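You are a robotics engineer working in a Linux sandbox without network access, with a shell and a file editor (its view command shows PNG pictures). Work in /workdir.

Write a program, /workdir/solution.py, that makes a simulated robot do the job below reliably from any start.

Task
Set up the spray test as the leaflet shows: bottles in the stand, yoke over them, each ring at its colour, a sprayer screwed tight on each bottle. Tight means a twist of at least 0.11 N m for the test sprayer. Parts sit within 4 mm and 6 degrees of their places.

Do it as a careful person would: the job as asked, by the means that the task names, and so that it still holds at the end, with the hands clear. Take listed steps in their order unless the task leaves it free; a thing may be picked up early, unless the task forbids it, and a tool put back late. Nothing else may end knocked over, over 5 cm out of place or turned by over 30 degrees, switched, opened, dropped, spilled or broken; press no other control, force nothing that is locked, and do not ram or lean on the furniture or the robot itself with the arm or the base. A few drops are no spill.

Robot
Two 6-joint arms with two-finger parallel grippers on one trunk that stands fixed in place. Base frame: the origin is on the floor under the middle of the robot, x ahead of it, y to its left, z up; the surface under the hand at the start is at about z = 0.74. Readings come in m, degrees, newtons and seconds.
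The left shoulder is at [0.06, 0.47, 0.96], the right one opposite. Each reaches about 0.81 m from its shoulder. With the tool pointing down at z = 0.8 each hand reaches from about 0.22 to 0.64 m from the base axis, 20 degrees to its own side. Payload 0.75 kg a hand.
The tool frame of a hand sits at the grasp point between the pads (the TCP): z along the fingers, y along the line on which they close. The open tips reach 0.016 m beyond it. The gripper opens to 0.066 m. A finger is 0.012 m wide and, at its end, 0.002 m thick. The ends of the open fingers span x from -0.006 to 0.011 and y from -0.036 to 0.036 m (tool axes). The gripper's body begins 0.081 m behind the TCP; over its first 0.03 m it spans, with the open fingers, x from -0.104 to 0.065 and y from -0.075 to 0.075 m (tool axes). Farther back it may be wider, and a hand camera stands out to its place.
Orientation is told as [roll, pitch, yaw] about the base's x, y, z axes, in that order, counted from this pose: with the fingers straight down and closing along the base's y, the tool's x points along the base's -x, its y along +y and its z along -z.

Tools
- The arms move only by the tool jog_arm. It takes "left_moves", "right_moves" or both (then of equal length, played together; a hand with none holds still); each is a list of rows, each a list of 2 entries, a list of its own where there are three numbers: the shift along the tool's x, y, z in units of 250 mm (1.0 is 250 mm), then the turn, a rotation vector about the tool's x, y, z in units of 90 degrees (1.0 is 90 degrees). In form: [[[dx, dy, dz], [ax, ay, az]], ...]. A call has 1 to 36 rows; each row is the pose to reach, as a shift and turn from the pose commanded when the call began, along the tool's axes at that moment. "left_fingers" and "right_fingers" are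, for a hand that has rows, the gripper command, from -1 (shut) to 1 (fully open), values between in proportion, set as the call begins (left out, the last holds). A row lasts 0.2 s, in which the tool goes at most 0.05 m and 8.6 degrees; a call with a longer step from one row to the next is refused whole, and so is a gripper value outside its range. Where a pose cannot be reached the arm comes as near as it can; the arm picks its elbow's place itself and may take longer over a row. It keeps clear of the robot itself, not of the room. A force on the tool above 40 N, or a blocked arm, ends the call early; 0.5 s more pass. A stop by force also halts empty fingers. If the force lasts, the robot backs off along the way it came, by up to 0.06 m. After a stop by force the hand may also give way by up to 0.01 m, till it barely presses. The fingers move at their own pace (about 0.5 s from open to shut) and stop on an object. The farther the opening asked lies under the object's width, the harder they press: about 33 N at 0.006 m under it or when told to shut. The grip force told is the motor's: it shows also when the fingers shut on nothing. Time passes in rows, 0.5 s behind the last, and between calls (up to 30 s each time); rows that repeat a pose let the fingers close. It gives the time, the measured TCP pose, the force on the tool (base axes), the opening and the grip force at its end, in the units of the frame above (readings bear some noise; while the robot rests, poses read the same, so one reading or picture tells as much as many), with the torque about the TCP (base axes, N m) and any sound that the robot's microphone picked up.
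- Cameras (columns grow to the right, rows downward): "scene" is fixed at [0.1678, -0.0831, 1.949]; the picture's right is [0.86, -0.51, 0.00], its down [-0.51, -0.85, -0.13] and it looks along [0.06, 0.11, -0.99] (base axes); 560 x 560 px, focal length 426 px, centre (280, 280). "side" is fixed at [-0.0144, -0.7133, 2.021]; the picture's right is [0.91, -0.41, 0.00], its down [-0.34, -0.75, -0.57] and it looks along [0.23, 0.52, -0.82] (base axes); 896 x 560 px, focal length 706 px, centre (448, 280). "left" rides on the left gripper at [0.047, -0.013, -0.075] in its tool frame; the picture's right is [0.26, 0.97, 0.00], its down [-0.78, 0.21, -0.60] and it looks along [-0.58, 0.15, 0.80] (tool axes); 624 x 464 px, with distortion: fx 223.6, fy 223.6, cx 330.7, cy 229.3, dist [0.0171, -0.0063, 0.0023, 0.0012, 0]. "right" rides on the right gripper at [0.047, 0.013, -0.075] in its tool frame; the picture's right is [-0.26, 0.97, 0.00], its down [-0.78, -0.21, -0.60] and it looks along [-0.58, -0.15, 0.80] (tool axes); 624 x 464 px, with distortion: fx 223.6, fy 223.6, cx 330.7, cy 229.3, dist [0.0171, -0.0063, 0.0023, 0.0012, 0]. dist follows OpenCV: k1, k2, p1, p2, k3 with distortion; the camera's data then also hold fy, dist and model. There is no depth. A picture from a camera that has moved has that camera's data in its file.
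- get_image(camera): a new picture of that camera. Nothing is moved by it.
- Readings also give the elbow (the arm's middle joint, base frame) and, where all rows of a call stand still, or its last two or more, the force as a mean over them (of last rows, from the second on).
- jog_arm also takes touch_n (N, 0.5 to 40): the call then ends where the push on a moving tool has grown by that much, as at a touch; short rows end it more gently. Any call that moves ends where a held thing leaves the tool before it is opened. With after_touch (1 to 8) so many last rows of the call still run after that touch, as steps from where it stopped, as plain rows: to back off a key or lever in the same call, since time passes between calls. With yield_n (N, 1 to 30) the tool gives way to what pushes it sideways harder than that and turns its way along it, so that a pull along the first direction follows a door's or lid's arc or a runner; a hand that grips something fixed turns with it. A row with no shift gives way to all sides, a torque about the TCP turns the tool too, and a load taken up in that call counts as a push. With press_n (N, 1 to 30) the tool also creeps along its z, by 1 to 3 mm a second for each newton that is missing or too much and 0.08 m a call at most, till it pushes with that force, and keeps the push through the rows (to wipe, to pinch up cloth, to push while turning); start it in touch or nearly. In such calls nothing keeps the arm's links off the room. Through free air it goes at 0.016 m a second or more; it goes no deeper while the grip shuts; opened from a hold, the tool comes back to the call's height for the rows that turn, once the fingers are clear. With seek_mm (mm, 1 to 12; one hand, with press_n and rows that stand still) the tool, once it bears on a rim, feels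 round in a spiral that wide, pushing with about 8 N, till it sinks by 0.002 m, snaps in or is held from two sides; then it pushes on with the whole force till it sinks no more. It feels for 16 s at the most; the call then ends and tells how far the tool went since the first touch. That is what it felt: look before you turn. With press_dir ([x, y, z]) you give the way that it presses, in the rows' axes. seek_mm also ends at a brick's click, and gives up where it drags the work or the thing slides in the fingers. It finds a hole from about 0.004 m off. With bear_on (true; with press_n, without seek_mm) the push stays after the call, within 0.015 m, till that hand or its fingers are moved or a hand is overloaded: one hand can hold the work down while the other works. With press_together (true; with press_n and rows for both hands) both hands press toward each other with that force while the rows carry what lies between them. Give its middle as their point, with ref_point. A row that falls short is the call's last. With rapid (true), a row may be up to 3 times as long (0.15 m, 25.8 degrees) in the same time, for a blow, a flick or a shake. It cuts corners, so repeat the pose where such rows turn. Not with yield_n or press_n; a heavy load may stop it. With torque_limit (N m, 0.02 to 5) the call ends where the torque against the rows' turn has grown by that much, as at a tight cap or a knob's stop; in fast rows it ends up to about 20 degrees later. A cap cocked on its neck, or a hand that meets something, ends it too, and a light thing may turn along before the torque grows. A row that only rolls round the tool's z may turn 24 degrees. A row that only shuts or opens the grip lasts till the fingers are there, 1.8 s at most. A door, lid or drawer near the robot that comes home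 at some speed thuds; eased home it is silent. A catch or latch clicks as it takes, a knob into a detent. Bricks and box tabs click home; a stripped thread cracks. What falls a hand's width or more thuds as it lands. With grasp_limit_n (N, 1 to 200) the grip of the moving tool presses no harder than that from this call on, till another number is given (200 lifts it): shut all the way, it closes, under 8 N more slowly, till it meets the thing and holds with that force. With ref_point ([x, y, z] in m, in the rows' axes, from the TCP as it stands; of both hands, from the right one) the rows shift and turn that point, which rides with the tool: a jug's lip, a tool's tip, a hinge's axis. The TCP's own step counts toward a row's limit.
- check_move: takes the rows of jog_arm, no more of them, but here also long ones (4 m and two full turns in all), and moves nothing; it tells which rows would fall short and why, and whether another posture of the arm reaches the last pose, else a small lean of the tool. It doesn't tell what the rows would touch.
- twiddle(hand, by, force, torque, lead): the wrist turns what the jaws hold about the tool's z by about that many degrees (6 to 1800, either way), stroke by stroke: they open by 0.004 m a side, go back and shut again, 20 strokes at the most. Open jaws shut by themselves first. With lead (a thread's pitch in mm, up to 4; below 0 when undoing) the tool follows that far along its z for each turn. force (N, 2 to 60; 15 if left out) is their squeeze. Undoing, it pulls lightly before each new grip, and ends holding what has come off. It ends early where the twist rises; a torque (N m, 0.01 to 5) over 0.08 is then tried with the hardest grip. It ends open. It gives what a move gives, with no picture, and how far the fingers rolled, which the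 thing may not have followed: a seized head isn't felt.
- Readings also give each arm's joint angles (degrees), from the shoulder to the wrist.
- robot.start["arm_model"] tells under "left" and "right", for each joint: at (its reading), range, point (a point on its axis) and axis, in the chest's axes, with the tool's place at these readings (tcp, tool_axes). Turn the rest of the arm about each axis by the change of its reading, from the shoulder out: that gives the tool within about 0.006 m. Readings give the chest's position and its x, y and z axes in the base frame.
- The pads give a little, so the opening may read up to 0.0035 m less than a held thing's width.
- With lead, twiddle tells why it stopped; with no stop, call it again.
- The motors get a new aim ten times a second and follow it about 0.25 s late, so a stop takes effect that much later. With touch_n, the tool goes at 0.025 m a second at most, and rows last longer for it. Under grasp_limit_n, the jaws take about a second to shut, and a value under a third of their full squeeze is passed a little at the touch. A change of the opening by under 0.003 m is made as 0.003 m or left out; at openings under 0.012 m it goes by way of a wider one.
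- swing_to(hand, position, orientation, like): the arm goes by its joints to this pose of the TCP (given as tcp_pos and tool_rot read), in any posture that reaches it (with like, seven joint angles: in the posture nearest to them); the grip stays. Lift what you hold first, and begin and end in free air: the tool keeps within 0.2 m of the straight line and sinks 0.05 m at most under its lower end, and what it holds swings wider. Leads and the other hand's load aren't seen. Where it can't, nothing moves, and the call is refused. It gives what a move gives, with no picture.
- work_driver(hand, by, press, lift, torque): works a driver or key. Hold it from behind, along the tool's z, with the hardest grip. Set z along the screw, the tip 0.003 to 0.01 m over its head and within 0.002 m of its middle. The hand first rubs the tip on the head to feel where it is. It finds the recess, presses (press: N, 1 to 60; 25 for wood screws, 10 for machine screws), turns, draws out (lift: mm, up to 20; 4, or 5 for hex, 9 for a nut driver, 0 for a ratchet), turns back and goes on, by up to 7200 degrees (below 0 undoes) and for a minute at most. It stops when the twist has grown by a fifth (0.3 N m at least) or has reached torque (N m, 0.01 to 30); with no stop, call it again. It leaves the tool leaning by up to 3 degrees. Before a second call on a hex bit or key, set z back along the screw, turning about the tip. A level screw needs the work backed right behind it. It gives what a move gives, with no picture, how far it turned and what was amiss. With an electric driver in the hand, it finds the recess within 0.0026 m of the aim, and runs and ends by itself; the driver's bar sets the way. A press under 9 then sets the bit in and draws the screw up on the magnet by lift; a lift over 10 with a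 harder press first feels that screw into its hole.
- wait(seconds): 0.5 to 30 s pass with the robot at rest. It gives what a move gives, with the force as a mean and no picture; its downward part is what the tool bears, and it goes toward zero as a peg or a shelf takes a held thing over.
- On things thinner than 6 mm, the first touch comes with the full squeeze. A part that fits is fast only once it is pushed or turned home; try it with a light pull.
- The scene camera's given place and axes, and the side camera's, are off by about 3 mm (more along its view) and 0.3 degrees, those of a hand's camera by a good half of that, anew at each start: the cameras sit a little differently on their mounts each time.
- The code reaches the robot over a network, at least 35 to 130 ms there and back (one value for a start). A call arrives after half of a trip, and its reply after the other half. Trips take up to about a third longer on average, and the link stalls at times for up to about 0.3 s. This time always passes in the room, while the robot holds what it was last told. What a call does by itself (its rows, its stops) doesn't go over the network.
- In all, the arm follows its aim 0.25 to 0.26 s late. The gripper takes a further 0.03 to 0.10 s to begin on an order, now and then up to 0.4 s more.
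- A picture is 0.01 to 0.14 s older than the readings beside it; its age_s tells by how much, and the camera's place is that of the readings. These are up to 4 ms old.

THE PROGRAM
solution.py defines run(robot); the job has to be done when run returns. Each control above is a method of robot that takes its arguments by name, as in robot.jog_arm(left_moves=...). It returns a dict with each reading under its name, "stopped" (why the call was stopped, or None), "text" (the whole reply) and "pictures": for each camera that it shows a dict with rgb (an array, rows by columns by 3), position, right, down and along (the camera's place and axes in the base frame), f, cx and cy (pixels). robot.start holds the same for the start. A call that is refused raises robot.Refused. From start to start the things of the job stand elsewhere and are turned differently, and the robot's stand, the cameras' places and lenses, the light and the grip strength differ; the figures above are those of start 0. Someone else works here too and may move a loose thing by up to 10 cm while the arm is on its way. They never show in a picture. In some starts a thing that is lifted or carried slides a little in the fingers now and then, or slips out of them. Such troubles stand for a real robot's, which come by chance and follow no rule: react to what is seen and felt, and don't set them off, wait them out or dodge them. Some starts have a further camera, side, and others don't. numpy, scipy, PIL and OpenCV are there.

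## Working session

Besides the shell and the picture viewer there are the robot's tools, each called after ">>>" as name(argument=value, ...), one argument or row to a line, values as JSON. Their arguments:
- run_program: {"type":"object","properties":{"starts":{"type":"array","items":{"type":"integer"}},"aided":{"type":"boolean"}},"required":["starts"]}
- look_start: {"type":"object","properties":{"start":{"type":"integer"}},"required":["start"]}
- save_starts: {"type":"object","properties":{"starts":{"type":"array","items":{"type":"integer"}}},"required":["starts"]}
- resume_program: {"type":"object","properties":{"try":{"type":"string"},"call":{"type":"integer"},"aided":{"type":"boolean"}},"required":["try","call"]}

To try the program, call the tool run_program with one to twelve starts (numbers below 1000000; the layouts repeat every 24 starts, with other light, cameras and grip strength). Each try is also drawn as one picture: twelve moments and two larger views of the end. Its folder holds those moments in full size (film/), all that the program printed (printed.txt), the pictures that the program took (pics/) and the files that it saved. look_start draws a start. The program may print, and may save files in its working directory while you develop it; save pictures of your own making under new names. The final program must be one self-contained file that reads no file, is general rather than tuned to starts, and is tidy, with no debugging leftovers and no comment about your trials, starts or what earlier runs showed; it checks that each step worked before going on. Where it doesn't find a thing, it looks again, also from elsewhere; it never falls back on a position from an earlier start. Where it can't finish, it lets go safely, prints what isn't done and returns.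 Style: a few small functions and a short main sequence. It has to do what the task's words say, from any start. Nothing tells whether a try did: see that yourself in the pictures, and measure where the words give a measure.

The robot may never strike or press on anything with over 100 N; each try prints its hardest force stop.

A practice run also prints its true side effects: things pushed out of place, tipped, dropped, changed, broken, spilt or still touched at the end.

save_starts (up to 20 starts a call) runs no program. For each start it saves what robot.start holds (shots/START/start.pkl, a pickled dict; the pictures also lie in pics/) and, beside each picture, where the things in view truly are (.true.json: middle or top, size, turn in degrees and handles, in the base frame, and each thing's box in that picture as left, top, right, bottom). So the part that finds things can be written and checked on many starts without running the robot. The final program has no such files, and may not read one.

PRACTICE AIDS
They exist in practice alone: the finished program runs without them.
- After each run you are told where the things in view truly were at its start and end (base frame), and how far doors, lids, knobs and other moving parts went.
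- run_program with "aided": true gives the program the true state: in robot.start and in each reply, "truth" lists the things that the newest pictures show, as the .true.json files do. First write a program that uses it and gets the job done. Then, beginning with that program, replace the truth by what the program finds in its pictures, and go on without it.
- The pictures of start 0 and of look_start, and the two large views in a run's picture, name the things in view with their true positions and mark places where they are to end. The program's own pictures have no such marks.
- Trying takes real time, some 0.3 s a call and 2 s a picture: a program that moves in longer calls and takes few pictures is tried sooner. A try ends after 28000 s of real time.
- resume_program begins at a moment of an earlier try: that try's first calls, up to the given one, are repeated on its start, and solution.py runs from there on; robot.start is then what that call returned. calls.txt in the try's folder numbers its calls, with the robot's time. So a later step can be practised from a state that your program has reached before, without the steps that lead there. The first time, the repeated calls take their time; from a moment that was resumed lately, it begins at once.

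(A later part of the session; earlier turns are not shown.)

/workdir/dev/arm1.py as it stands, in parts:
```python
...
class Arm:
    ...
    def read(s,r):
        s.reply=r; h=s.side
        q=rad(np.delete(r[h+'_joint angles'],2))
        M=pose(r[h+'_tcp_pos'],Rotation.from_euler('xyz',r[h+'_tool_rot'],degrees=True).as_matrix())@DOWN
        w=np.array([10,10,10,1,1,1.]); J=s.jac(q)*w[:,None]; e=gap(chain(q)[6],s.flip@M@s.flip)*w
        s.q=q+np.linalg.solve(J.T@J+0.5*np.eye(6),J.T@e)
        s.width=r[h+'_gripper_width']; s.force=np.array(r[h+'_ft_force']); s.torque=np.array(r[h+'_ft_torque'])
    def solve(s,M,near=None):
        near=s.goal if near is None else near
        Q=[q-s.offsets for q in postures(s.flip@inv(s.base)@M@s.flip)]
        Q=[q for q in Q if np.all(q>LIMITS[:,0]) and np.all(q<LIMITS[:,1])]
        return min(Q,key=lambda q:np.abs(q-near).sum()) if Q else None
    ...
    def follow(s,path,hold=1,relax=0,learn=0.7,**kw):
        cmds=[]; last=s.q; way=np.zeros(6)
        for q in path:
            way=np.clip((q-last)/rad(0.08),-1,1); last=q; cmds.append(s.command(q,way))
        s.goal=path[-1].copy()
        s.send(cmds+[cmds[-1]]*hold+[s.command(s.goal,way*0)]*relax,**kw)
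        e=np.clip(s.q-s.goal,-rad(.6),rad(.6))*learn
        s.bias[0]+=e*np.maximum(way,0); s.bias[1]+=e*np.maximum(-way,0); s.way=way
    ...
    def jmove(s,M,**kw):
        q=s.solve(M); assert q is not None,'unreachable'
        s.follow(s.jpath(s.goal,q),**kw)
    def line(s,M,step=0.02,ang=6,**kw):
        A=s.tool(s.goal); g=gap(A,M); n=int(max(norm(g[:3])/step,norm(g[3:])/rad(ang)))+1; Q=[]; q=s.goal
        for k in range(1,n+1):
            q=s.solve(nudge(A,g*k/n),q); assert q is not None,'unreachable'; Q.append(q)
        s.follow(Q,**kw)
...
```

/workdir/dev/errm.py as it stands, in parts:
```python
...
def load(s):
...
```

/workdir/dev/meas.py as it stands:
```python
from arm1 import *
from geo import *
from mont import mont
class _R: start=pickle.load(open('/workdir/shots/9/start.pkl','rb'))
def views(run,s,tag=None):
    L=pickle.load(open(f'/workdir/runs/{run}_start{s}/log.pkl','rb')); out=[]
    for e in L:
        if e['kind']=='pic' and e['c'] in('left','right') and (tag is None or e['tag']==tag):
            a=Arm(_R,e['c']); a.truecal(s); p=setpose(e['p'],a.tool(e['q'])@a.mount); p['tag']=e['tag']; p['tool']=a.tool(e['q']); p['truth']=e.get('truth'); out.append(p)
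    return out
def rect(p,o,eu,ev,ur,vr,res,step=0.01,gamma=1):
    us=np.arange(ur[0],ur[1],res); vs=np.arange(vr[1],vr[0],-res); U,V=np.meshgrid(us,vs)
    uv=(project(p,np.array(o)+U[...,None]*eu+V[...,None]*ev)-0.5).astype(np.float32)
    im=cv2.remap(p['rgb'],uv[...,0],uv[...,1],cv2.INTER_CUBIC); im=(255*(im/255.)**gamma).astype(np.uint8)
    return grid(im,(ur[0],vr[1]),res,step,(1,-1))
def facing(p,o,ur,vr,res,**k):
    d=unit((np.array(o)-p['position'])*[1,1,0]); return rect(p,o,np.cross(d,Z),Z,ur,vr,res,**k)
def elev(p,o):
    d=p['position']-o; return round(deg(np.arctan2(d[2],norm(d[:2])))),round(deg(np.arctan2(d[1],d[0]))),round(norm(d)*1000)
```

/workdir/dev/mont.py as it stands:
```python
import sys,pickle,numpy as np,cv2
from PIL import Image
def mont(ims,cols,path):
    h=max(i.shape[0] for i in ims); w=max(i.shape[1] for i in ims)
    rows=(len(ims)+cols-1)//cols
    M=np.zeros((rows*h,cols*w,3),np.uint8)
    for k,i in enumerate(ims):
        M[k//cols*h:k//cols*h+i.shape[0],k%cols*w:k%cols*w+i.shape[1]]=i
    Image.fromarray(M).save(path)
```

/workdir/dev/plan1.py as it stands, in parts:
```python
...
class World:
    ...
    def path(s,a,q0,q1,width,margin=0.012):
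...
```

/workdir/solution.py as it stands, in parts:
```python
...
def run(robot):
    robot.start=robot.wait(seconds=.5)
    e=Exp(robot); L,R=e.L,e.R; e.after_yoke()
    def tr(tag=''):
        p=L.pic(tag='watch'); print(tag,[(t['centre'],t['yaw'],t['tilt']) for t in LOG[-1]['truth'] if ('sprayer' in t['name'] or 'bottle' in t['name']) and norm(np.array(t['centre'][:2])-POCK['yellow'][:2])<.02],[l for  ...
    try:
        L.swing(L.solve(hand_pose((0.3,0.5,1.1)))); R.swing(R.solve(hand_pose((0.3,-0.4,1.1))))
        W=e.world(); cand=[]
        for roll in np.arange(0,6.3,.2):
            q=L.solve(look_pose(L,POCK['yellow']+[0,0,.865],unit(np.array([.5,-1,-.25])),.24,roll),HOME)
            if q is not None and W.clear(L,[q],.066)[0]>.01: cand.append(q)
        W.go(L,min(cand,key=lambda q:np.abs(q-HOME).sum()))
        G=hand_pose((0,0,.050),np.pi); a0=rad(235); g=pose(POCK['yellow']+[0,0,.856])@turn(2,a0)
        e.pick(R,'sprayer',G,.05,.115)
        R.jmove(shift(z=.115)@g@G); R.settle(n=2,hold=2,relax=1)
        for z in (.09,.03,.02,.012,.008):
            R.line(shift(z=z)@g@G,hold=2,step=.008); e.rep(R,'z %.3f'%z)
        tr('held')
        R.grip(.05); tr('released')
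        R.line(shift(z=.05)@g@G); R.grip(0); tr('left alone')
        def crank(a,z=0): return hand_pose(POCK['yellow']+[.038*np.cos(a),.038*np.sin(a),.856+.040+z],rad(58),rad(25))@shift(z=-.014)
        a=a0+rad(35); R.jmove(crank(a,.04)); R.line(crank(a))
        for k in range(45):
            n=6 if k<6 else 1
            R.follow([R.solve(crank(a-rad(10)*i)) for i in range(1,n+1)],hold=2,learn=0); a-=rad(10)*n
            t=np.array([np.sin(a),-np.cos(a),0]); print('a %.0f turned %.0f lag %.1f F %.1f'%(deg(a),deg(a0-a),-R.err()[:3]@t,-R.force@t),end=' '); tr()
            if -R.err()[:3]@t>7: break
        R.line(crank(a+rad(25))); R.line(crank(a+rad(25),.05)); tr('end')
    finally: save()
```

View /workdir/runs/019_start9/film.png

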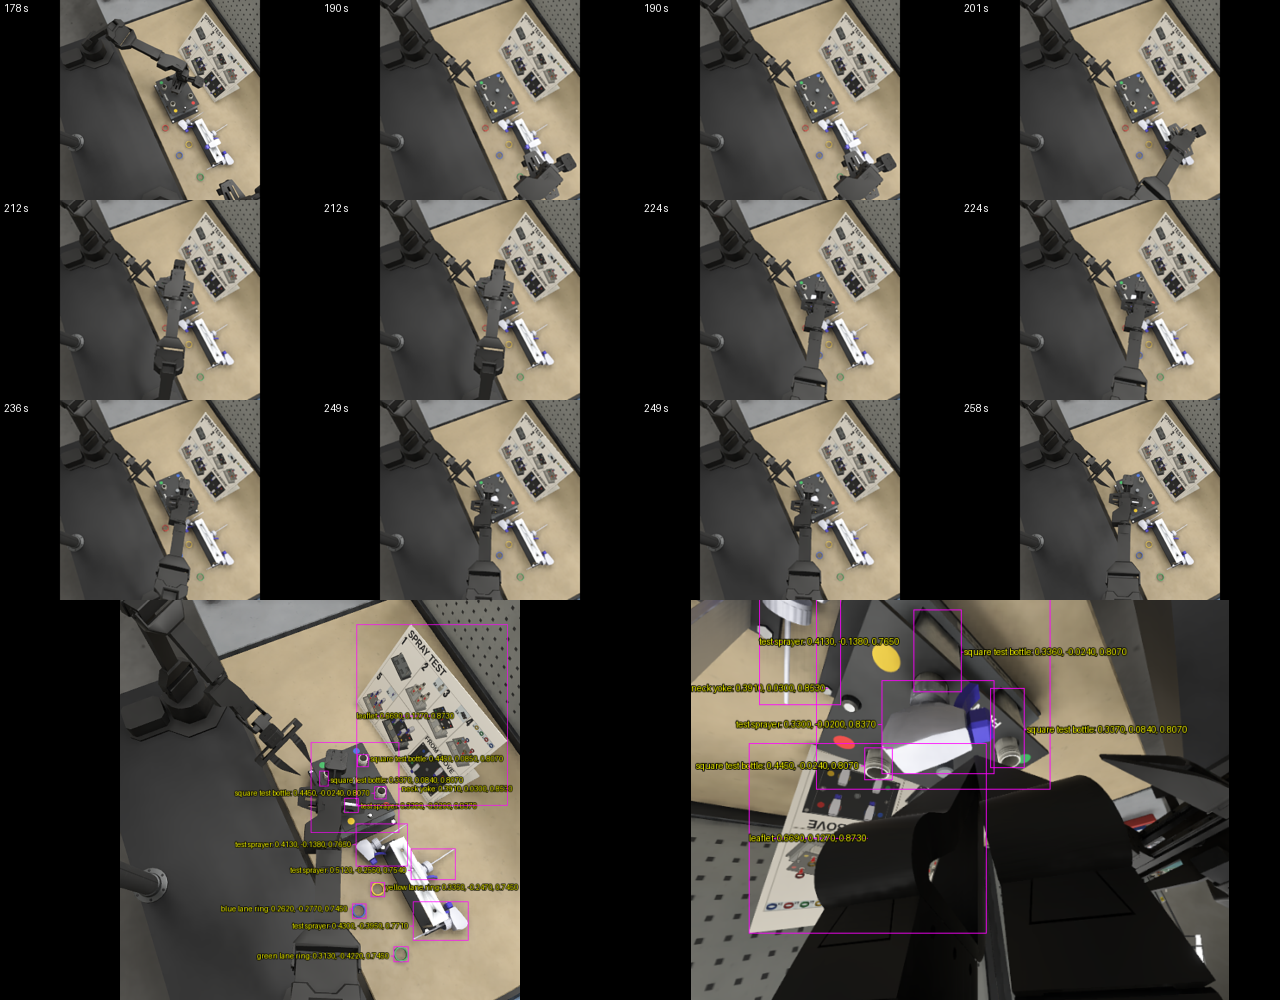

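```bash
cd /workdir; python - <<'EOF'
import sys; sys.path.insert(0,'dev')
from meas import *
import glob
for run,s in (('010',9),('011',57),('012',9),('013',9),('014',9),('018',9)):
    V=views(run,s); print(run,s,len(V),[v['tag'] for v in V])
V=views('010',9)
mont([V[i]['rgb'] for i in range(0,len(V),max(1,len(V)//6))][:6],3,'tmp/a.png')
EOF
```

```text
010 9 22 ['bottle', 'bottle', 'bottle', 'bottle', 'bottle', 'bottle', 'bottle', 'bottle', 'bottle', 'bottle', 'bottle', 'bottle', 'bottle', 'bottle', 'knob', 'knob', 'knob', 'knob', 'knob', 'knob', 'knob', 'knob']
011 57 28 ['spr', 'spr', 'spr', 'spr', 'spr', 'spr', 'spr', 'spr', 'spr', 'spr', 'spr', 'spr', 'spr', 'spr', 'spr', 'spr', 'spr', 'spr', 'spr', 'spr', 'spr', 'rack', 'rack', 'rack', 'rack', 'rack', 'rack', 'rack']
012 9 20 ['pre bottle0', 'shut bottle0', 'held bottle0', 'over bottle0', 'pre bottle1', 'shut bottle1', 'held bottle1', 'over bottle1', 'pre bottle2', 'shut bottle2', 'held bottle2', 'over bottle2', 'pre bottle3', 'shut bottle3', 'held bottle3', 'over bottle3', 'pre yoke', 'shut yoke', 'held yoke', 'over yoke']
013 9 21 ['pre ring blue', 'shut ring blue', 'held ring blue', 'over ring blue', 'pre ring green', 'shut ring green', 'held ring green', 'over ring green', 'pre ring red', 'shut ring red', 'held ring red', 'over ring red', 'pre ring yellow', 'shut ring yellow', 'held ring yellow', 'over ring yellow', 'pre sprayer', 'shut sprayer', 'held sprayer', 'over', 'on']
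014 9 7 ['watch', 'watch', 'watch', 'watch', 'watch', 'watch', 'watch']
018 9 20 ['watch', 'watch', 'watch', 'watch', 'watch', 'watch', 'watch', 'watch', 'watch', 'watch', 'watch', 'watch', 'watch', 'watch', 'watch', 'watch', 'watch', 'watch', 'watch', 'watch']
```

View /workdir/tmp/a.png

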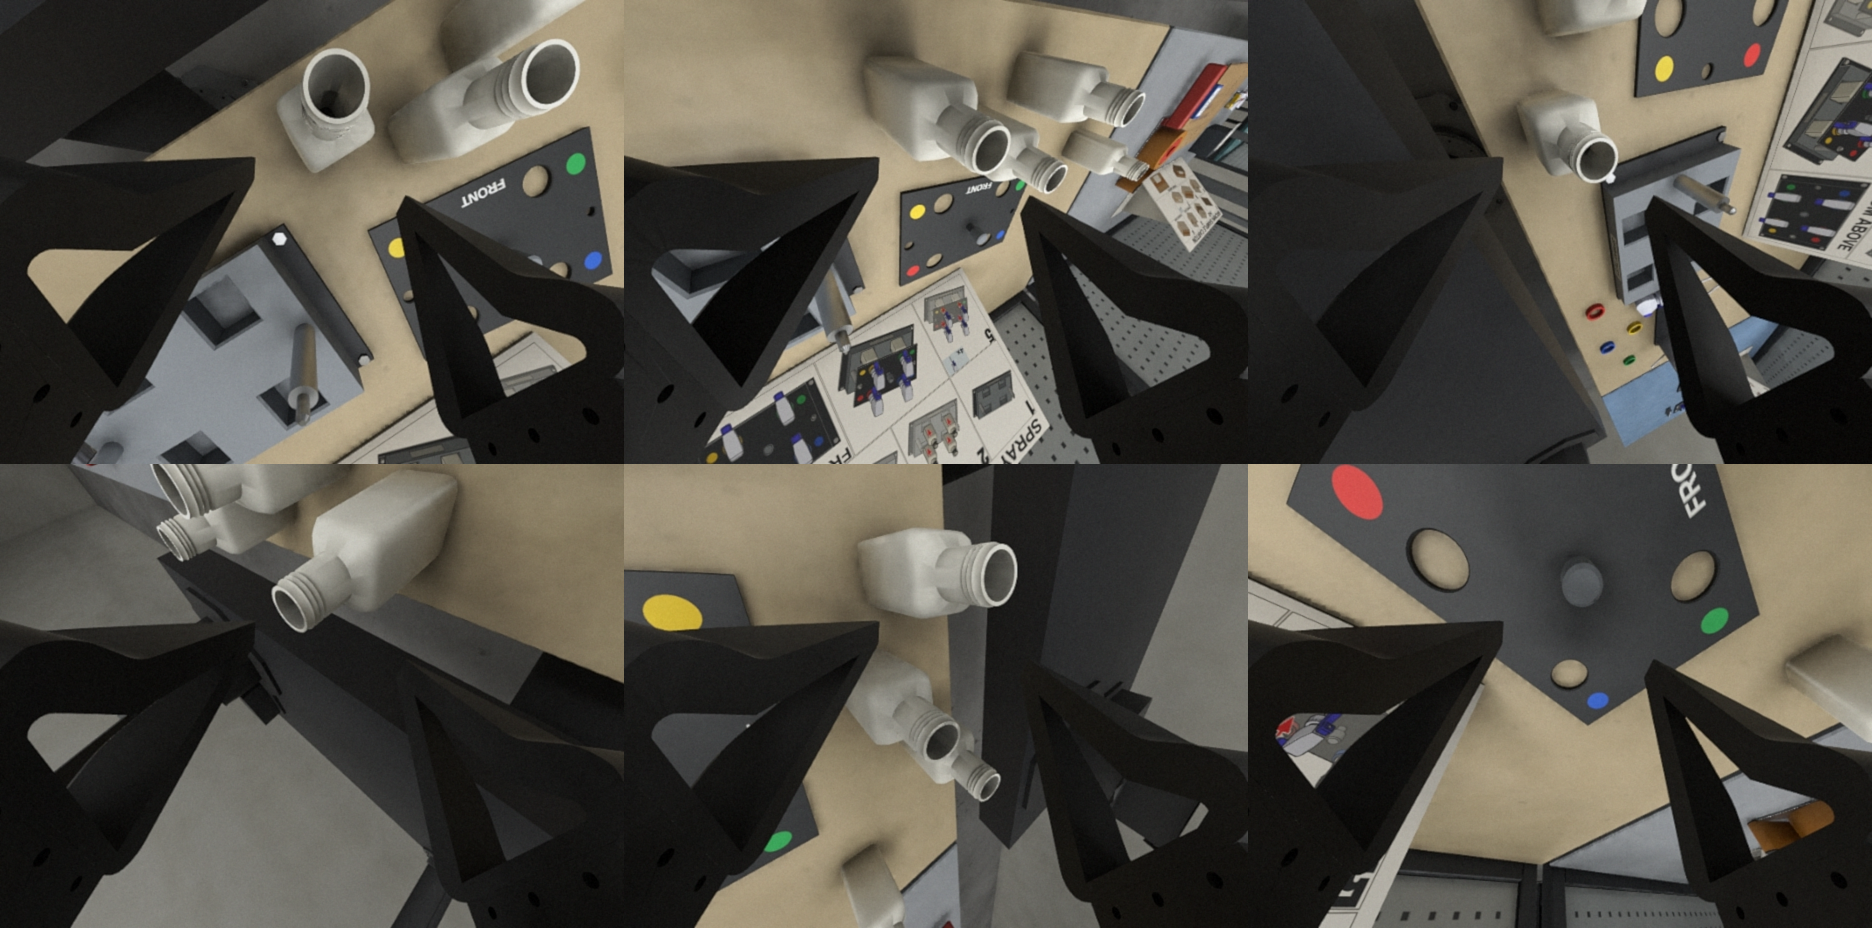

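```bash
cd /workdir; python - <<'EOF'
import sys; sys.path.insert(0,'dev')
from meas import *
V=views('011',57)
mont([V[i]['rgb'] for i in (2,9,16,21,24,27)],3,'tmp/a.png')
ims=[]
for s in (1,4,13,17,20,22):
    st=pickle.load(open(f'shots/{s}/start.pkl','rb')); ims.append(st['pictures']['scene']['rgb'])
mont(ims,3,'tmp/b.png')
EOF
```

```text
(no output)
```

View /workdir/tmp/a.png

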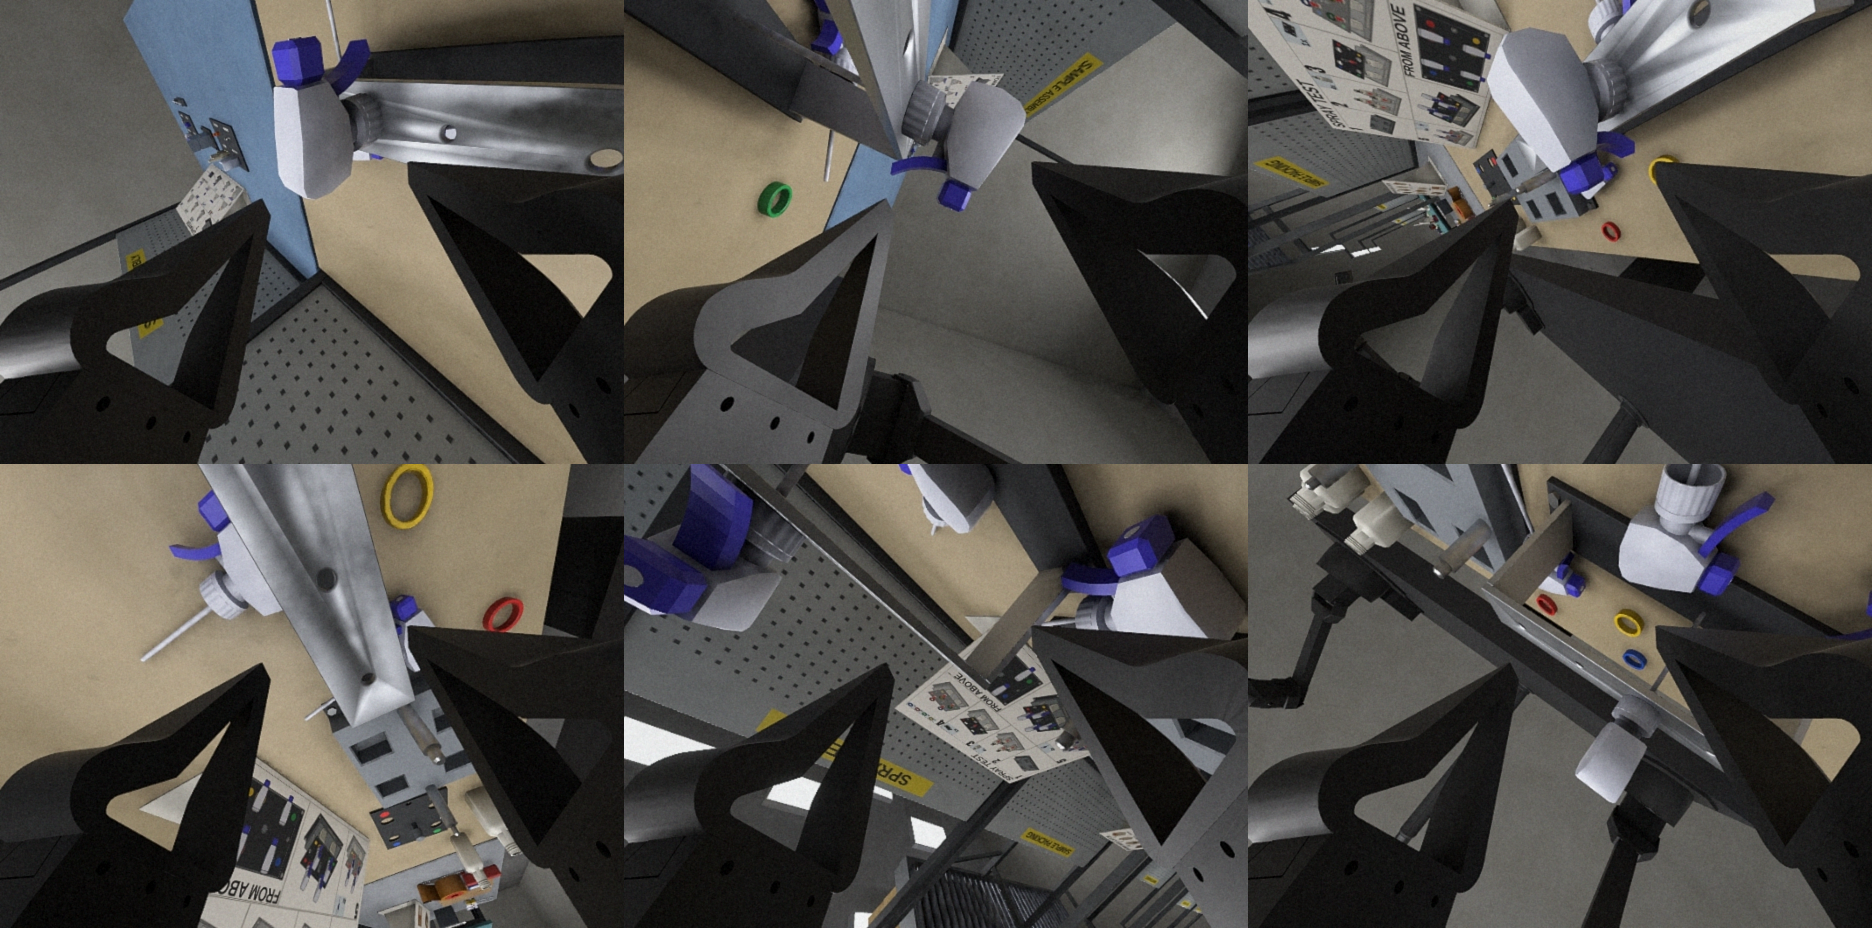

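View /workdir/tmp/b.png

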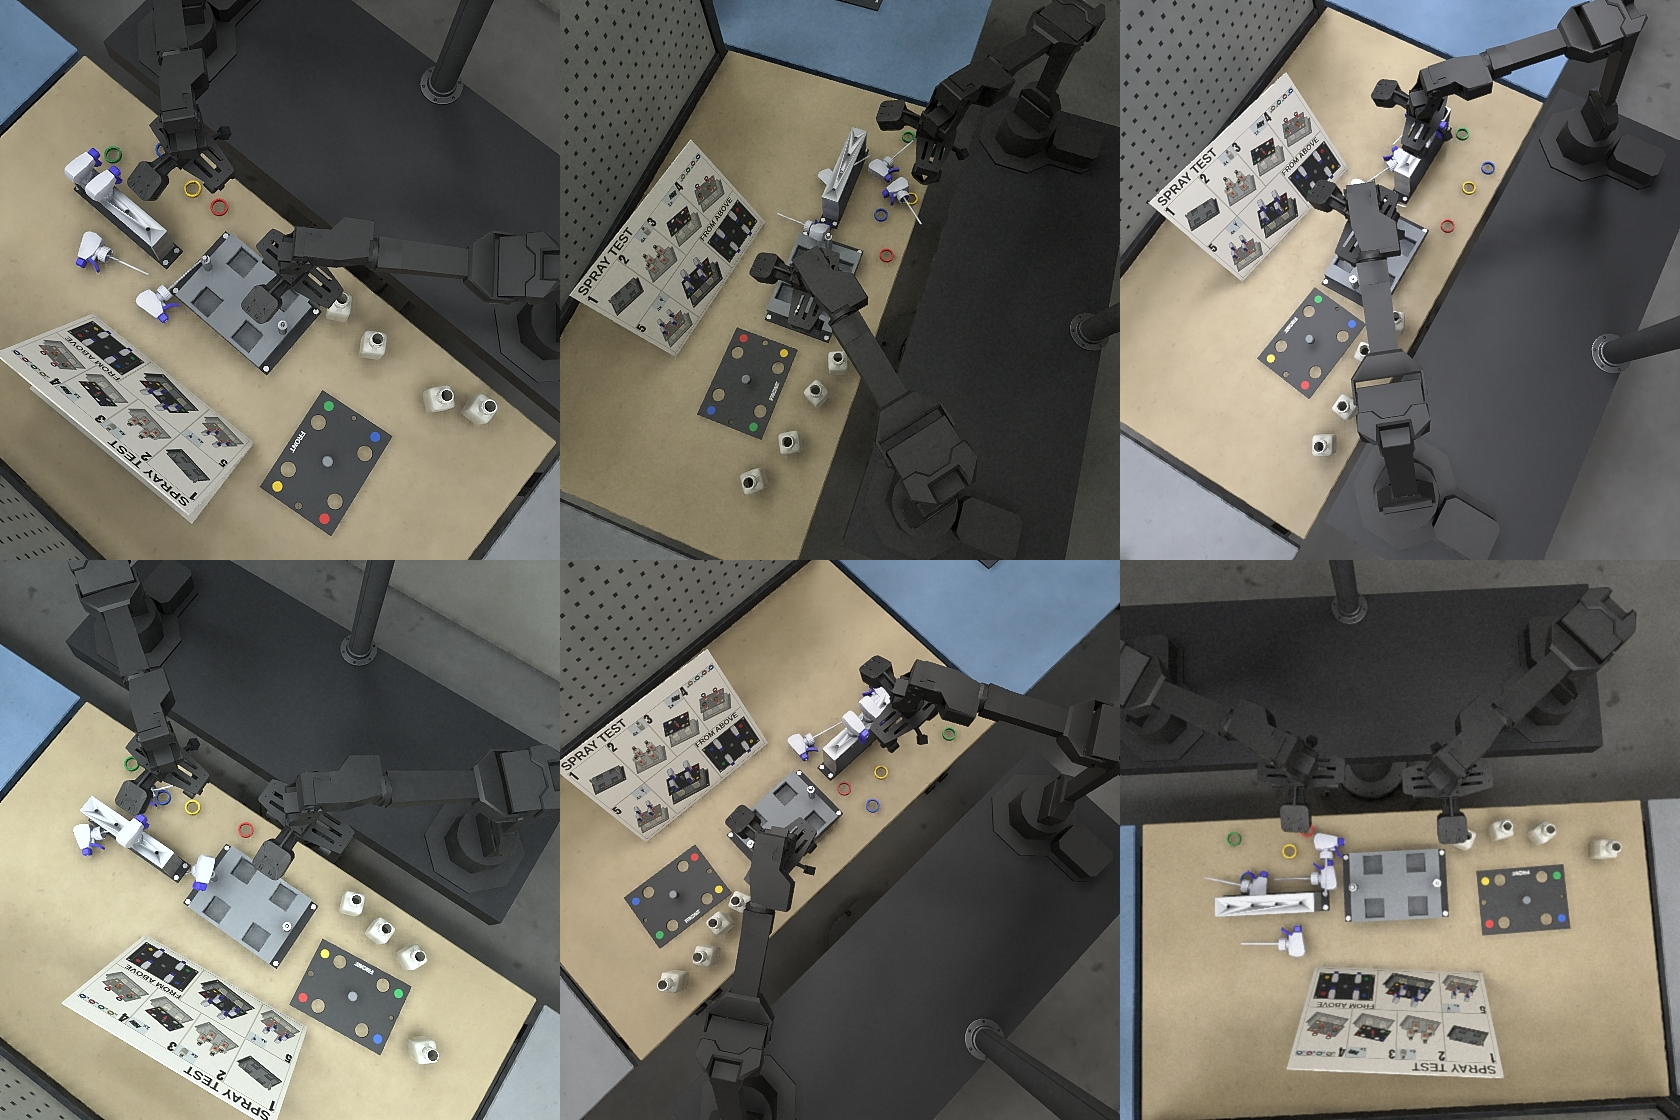

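```bash
cd /workdir; python - <<'EOF'
s=open('solution.py').read()
s=s.replace("a0=rad(235)","a0=rad(180)")
s=s.replace("for z in (.09,.03,.02,.012,.008):","for z in (.09,.03,.012,.004):")
s=s.replace("""        a=a0+rad(35); R.jmove""","""        a=a0-rad(35); R.jmove(crank(a,.04)); R.line(crank(a))
        for k in range(7):
            R.follow([R.solve(crank(a+rad(5)*i)) for i in range(1,4)],hold=2,learn=0); a+=rad(15)
            t=np.array([np.sin(a),-np.cos(a),0]); print('back a %.0f lag %.1f F %.1f'%(deg(a),R.err()[:3]@t,R.force@t),end=' '); tr()
        R.line(crank(a-rad(10))); R.line(crank(a-rad(10),.04)); tr('after back'); a0=a+rad(25)
        a=a0+rad(35); R.jmove""")
s=s.replace("n=6 if k<6 else 1","n=6 if k<7 else 1")
open('solution.py','w').write(s)
EOF
```

```text
(no output)
```

>>> resume_program(
  try="012_start9",
  call=127,
  aided=true,
)

```text
start 9: the program ran to its end; ended at 272 s after 86 calls; force stops 0; side effects: none; picture: runs/020_start9/film.png
truly, at the start (base frame, m): neck yoke middle [0.445, 0.327, 0.76], turned -96.0 degrees; square test bottle middle [0.355, 0.538, 0.797], turned -4.0 degrees; blue lane ring middle [0.262, -0.277, 0.745], turned -71.0 degrees; square test bottle middle [0.257, 0.374, 0.797], turned 176.0 degrees; red lane ring middle [0.256, -0.108, 0.745], turned -117.0 degrees; square test bottle middle [0.298, 0.303, 0.797], turned -94.0 degrees; green lane ring middle [0.313, -0.422, 0.745], turned -84.0 degrees; square test bottle middle [0.261, 0.228, 0.797], turned 180.0 degrees; yellow lane ring middle [0.335, -0.247, 0.745], turned -62.0 degrees; test sprayer middle [0.413, -0.138, 0.765], turned -161.0 degrees; test sprayer middle [0.512, -0.255, 0.754], turned 0.0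 degrees; test sprayer middle [0.413, -0.303, 0.837], turned -90.0 degrees; test sprayer middle [0.43, -0.395, 0.771], turned 11.0 degrees
truly, at the end (base frame, m): neck yoke middle [0.39, 0.03, 0.853], turned -90.0 degrees; square test bottle middle [0.337, 0.084, 0.807], turned -90.0 degrees; blue lane ring middle [0.262, -0.277, 0.745], turned -71.0 degrees; square test bottle middle [0.445, 0.085, 0.807], turned 180.0 degrees; red lane ring middle [0.256, -0.108, 0.745], turned -117.0 degrees; square test bottle middle [0.336, -0.024, 0.807], turned -92.0 degrees; green lane ring middle [0.313, -0.422, 0.745], turned -84.0 degrees; square test bottle middle [0.445, -0.024, 0.807], turned 180.0 degrees; yellow lane ring middle [0.335, -0.247, 0.745], turned -62.0 degrees; test sprayer middle [0.413, -0.138, 0.765], turned -161.0 degrees; test sprayer middle [0.512, -0.255, 0.754], turned 0.0 degrees; test sprayer middle [0.33, -0.021, 0.837], turned -120.0 degrees; test sprayer middle [0.43, -0.395, 0.771], turned 11.0 degrees; leaflet middle [0.669, 0.127, 0.873], turned -85.0 degrees
F 3.1  [([0.335, -0.025, 0.807], -89.0, 2), ([0.33, -0.028, 0.842], -67.0, 12)] []
back a 205 lag 3.9 F 4.2  [([0.336, -0.026, 0.807], -90.0, 1), ([0.332, -0.026, 0.843], -62.0, 16)] []
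back a 220 lag 6.3 F 3.6  [([0.337, -0.026, 0.807], -90.0, 2), ([0.335, -0.028, 0.843], -52.0, 16)] []
back a 235 lag 8.3 F 4.6  [([0.337, -0.025, 0.807], -89.0, 2), ([0.337, -0.029, 0.843], -38.0, 15)] []
back a 250 lag 4.4 F 4.8  [([0.338, -0.024, 0.807], -89.0, 2), ([0.337, -0.027, 0.842], -22.0, 10)] []
after back [([0.336, -0.025, 0.807], -91.0, 0), ([0.333, -0.031, 0.841], -28.0, 0)] []
a 250 turned 25 lag 4.2 F 2.9  [([0.335, -0.024, 0.808], -92.0, 2), ([0.33, -0.03, 0.841], -33.0, 2)] []
a 190 turned 85 lag 3.6 F 4.2  [([0.336, -0.023, 0.808], -92.0, 2), ([0.328, -0.022, 0.841], -91.0, 2)] []
a 130 turned 145 lag -0.7 F 5.0  [([0.337, -0.023, 0.808], -92.0, 2), ([0.335, -0.015, 0.84], -162.0, 2)] []
a 70 turned 205 lag 4.3 F 2.3  [([0.337, -0.025, 0.808], -90.0, 2), ([0.345, -0.022, 0.84], 117.0, 3)] []
a 10 turned 265 lag 0.4 F 5.1  [([0.336, -0.025, 0.808], -90.0, 2), ([0.341, -0.032, 0.839], 39.0, 2)] []
a -50 turned 325 lag -0.9 F 5.4  [([0.336, -0.025, 0.808], -92.0, 2), ([0.336, -0.034, 0.838], 3.0, 2)] []
a -110 turned 385 lag 5.1 F 1.9  [([0.335, -0.024, 0.808], -92.0, 2), ([0.33, -0.03, 0.838], -31.0, 2)] []
a -120 turned 395 lag 5.1 F 0.6  [([0.335, -0.023, 0.808], -92.0, 2), ([0.33, -0.029, 0.838], -39.0, 2)] []
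a -130 turned 405 lag 5.3 F 1.6  [([0.335, -0.023, 0.808], -92.0, 2), ([0.329, -0.027, 0.838], -46.0, 2)] []
a -140 turned 415 lag 4.9 F 2.9  [([0.335, -0.023, 0.808], -92.0, 2), ([0.329, -0.026, 0.838], -58.0, 2)] []
a -150 turned 425 lag 4.2 F 2.4  [([0.335, -0.023, 0.808], -92.0, 2), ([0.328, -0.024, 0.838], -69.0, 2)] []
a -160 turned 435 lag 4.0 F 2.4  [([0.336, -0.023, 0.808], -92.0, 2), ([0.328, -0.023, 0.838], -80.0, 2)] []
a -170 turned 445 lag 3.7 F 3.6  [([0.336, -0.023, 0.808], -92.0, 2), ([0.328, -0.022, 0.838], -89.0, 2)] []
a -180 turned 455 lag 3.6 F 6.6  [([0.336, -0.023, 0.808], -92.0, 2), ([0.329, -0.02, 0.838], -99.0, 2)] []
a -190 turned 465 lag 3.4 F 9.7  [([0.336, -0.023, 0.808], -92.0, 2), ([0.33, -0.019, 0.837], -110.0, 2)] []
a -200 turned 475 lag 4.0 F 10.6  [([0.336, -0.023, 0.808], -92.0, 2), ([0.33, -0.018, 0.837], -119.0, 2)] []
a -210 turned 485 lag 7.9 F 25.6  [([0.337, -0.022, 0.808], -93.0, 2), ([0.331, -0.018, 0.837], -120.0, 2)] []
end [([0.336, -0.024, 0.807], -92.0, 0), ([0.33, -0.021, 0.837], -120.0, 0)] []
```

```bash
cd /workdir
python - <<'EOF'
import sys; sys.path.insert(0,'dev')
from meas import *
V=views('011',57,'spr')
o=np.array([.4207,-.303,.852])
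for i,v in enumerate(V): print(i,elev(v,o+[0,0,.035]),end='; ')
ims=[]
for i,v in enumerate(V):
    ims.append(cv2.resize(facing(v,o,(-.055,.055),(-.015,.075),.0003),None,fx=1,fy=1))
mont(ims[:20],5,'tmp/a.png')
print(pickle.load(open('shots/9/start.pkl','rb'))['pictures']['left'].keys())
EOF
```

```text
0 (55, 166, 143); 1 (25, 151, 137); 2 (35, 113, 144); 3 (48, 93, 135); 4 (54, -8, 145); 5 (29, 19, 151); 6 (8, 85, 145); 7 (66, 68, 123); 8 (34, 67, 151); 9 (-5, 109, 152); 10 (80, -18, 140); 11 (4, -46, 158); 12 (15, -130, 158); 13 (27, -86, 137); 14 (51, -60, 129); 15 (60, -110, 133); 16 (39, -106, 139); 17 (5, -100, 137); 18 (40, -142, 148); 19 (4, -173, 180); 20 (-7, 132, 159); dict_keys(['position', 'right', 'down', 'along', 'f', 'cx', 'cy', 'fy', 'dist', 'model', 'age_s', 'rgb'])
```

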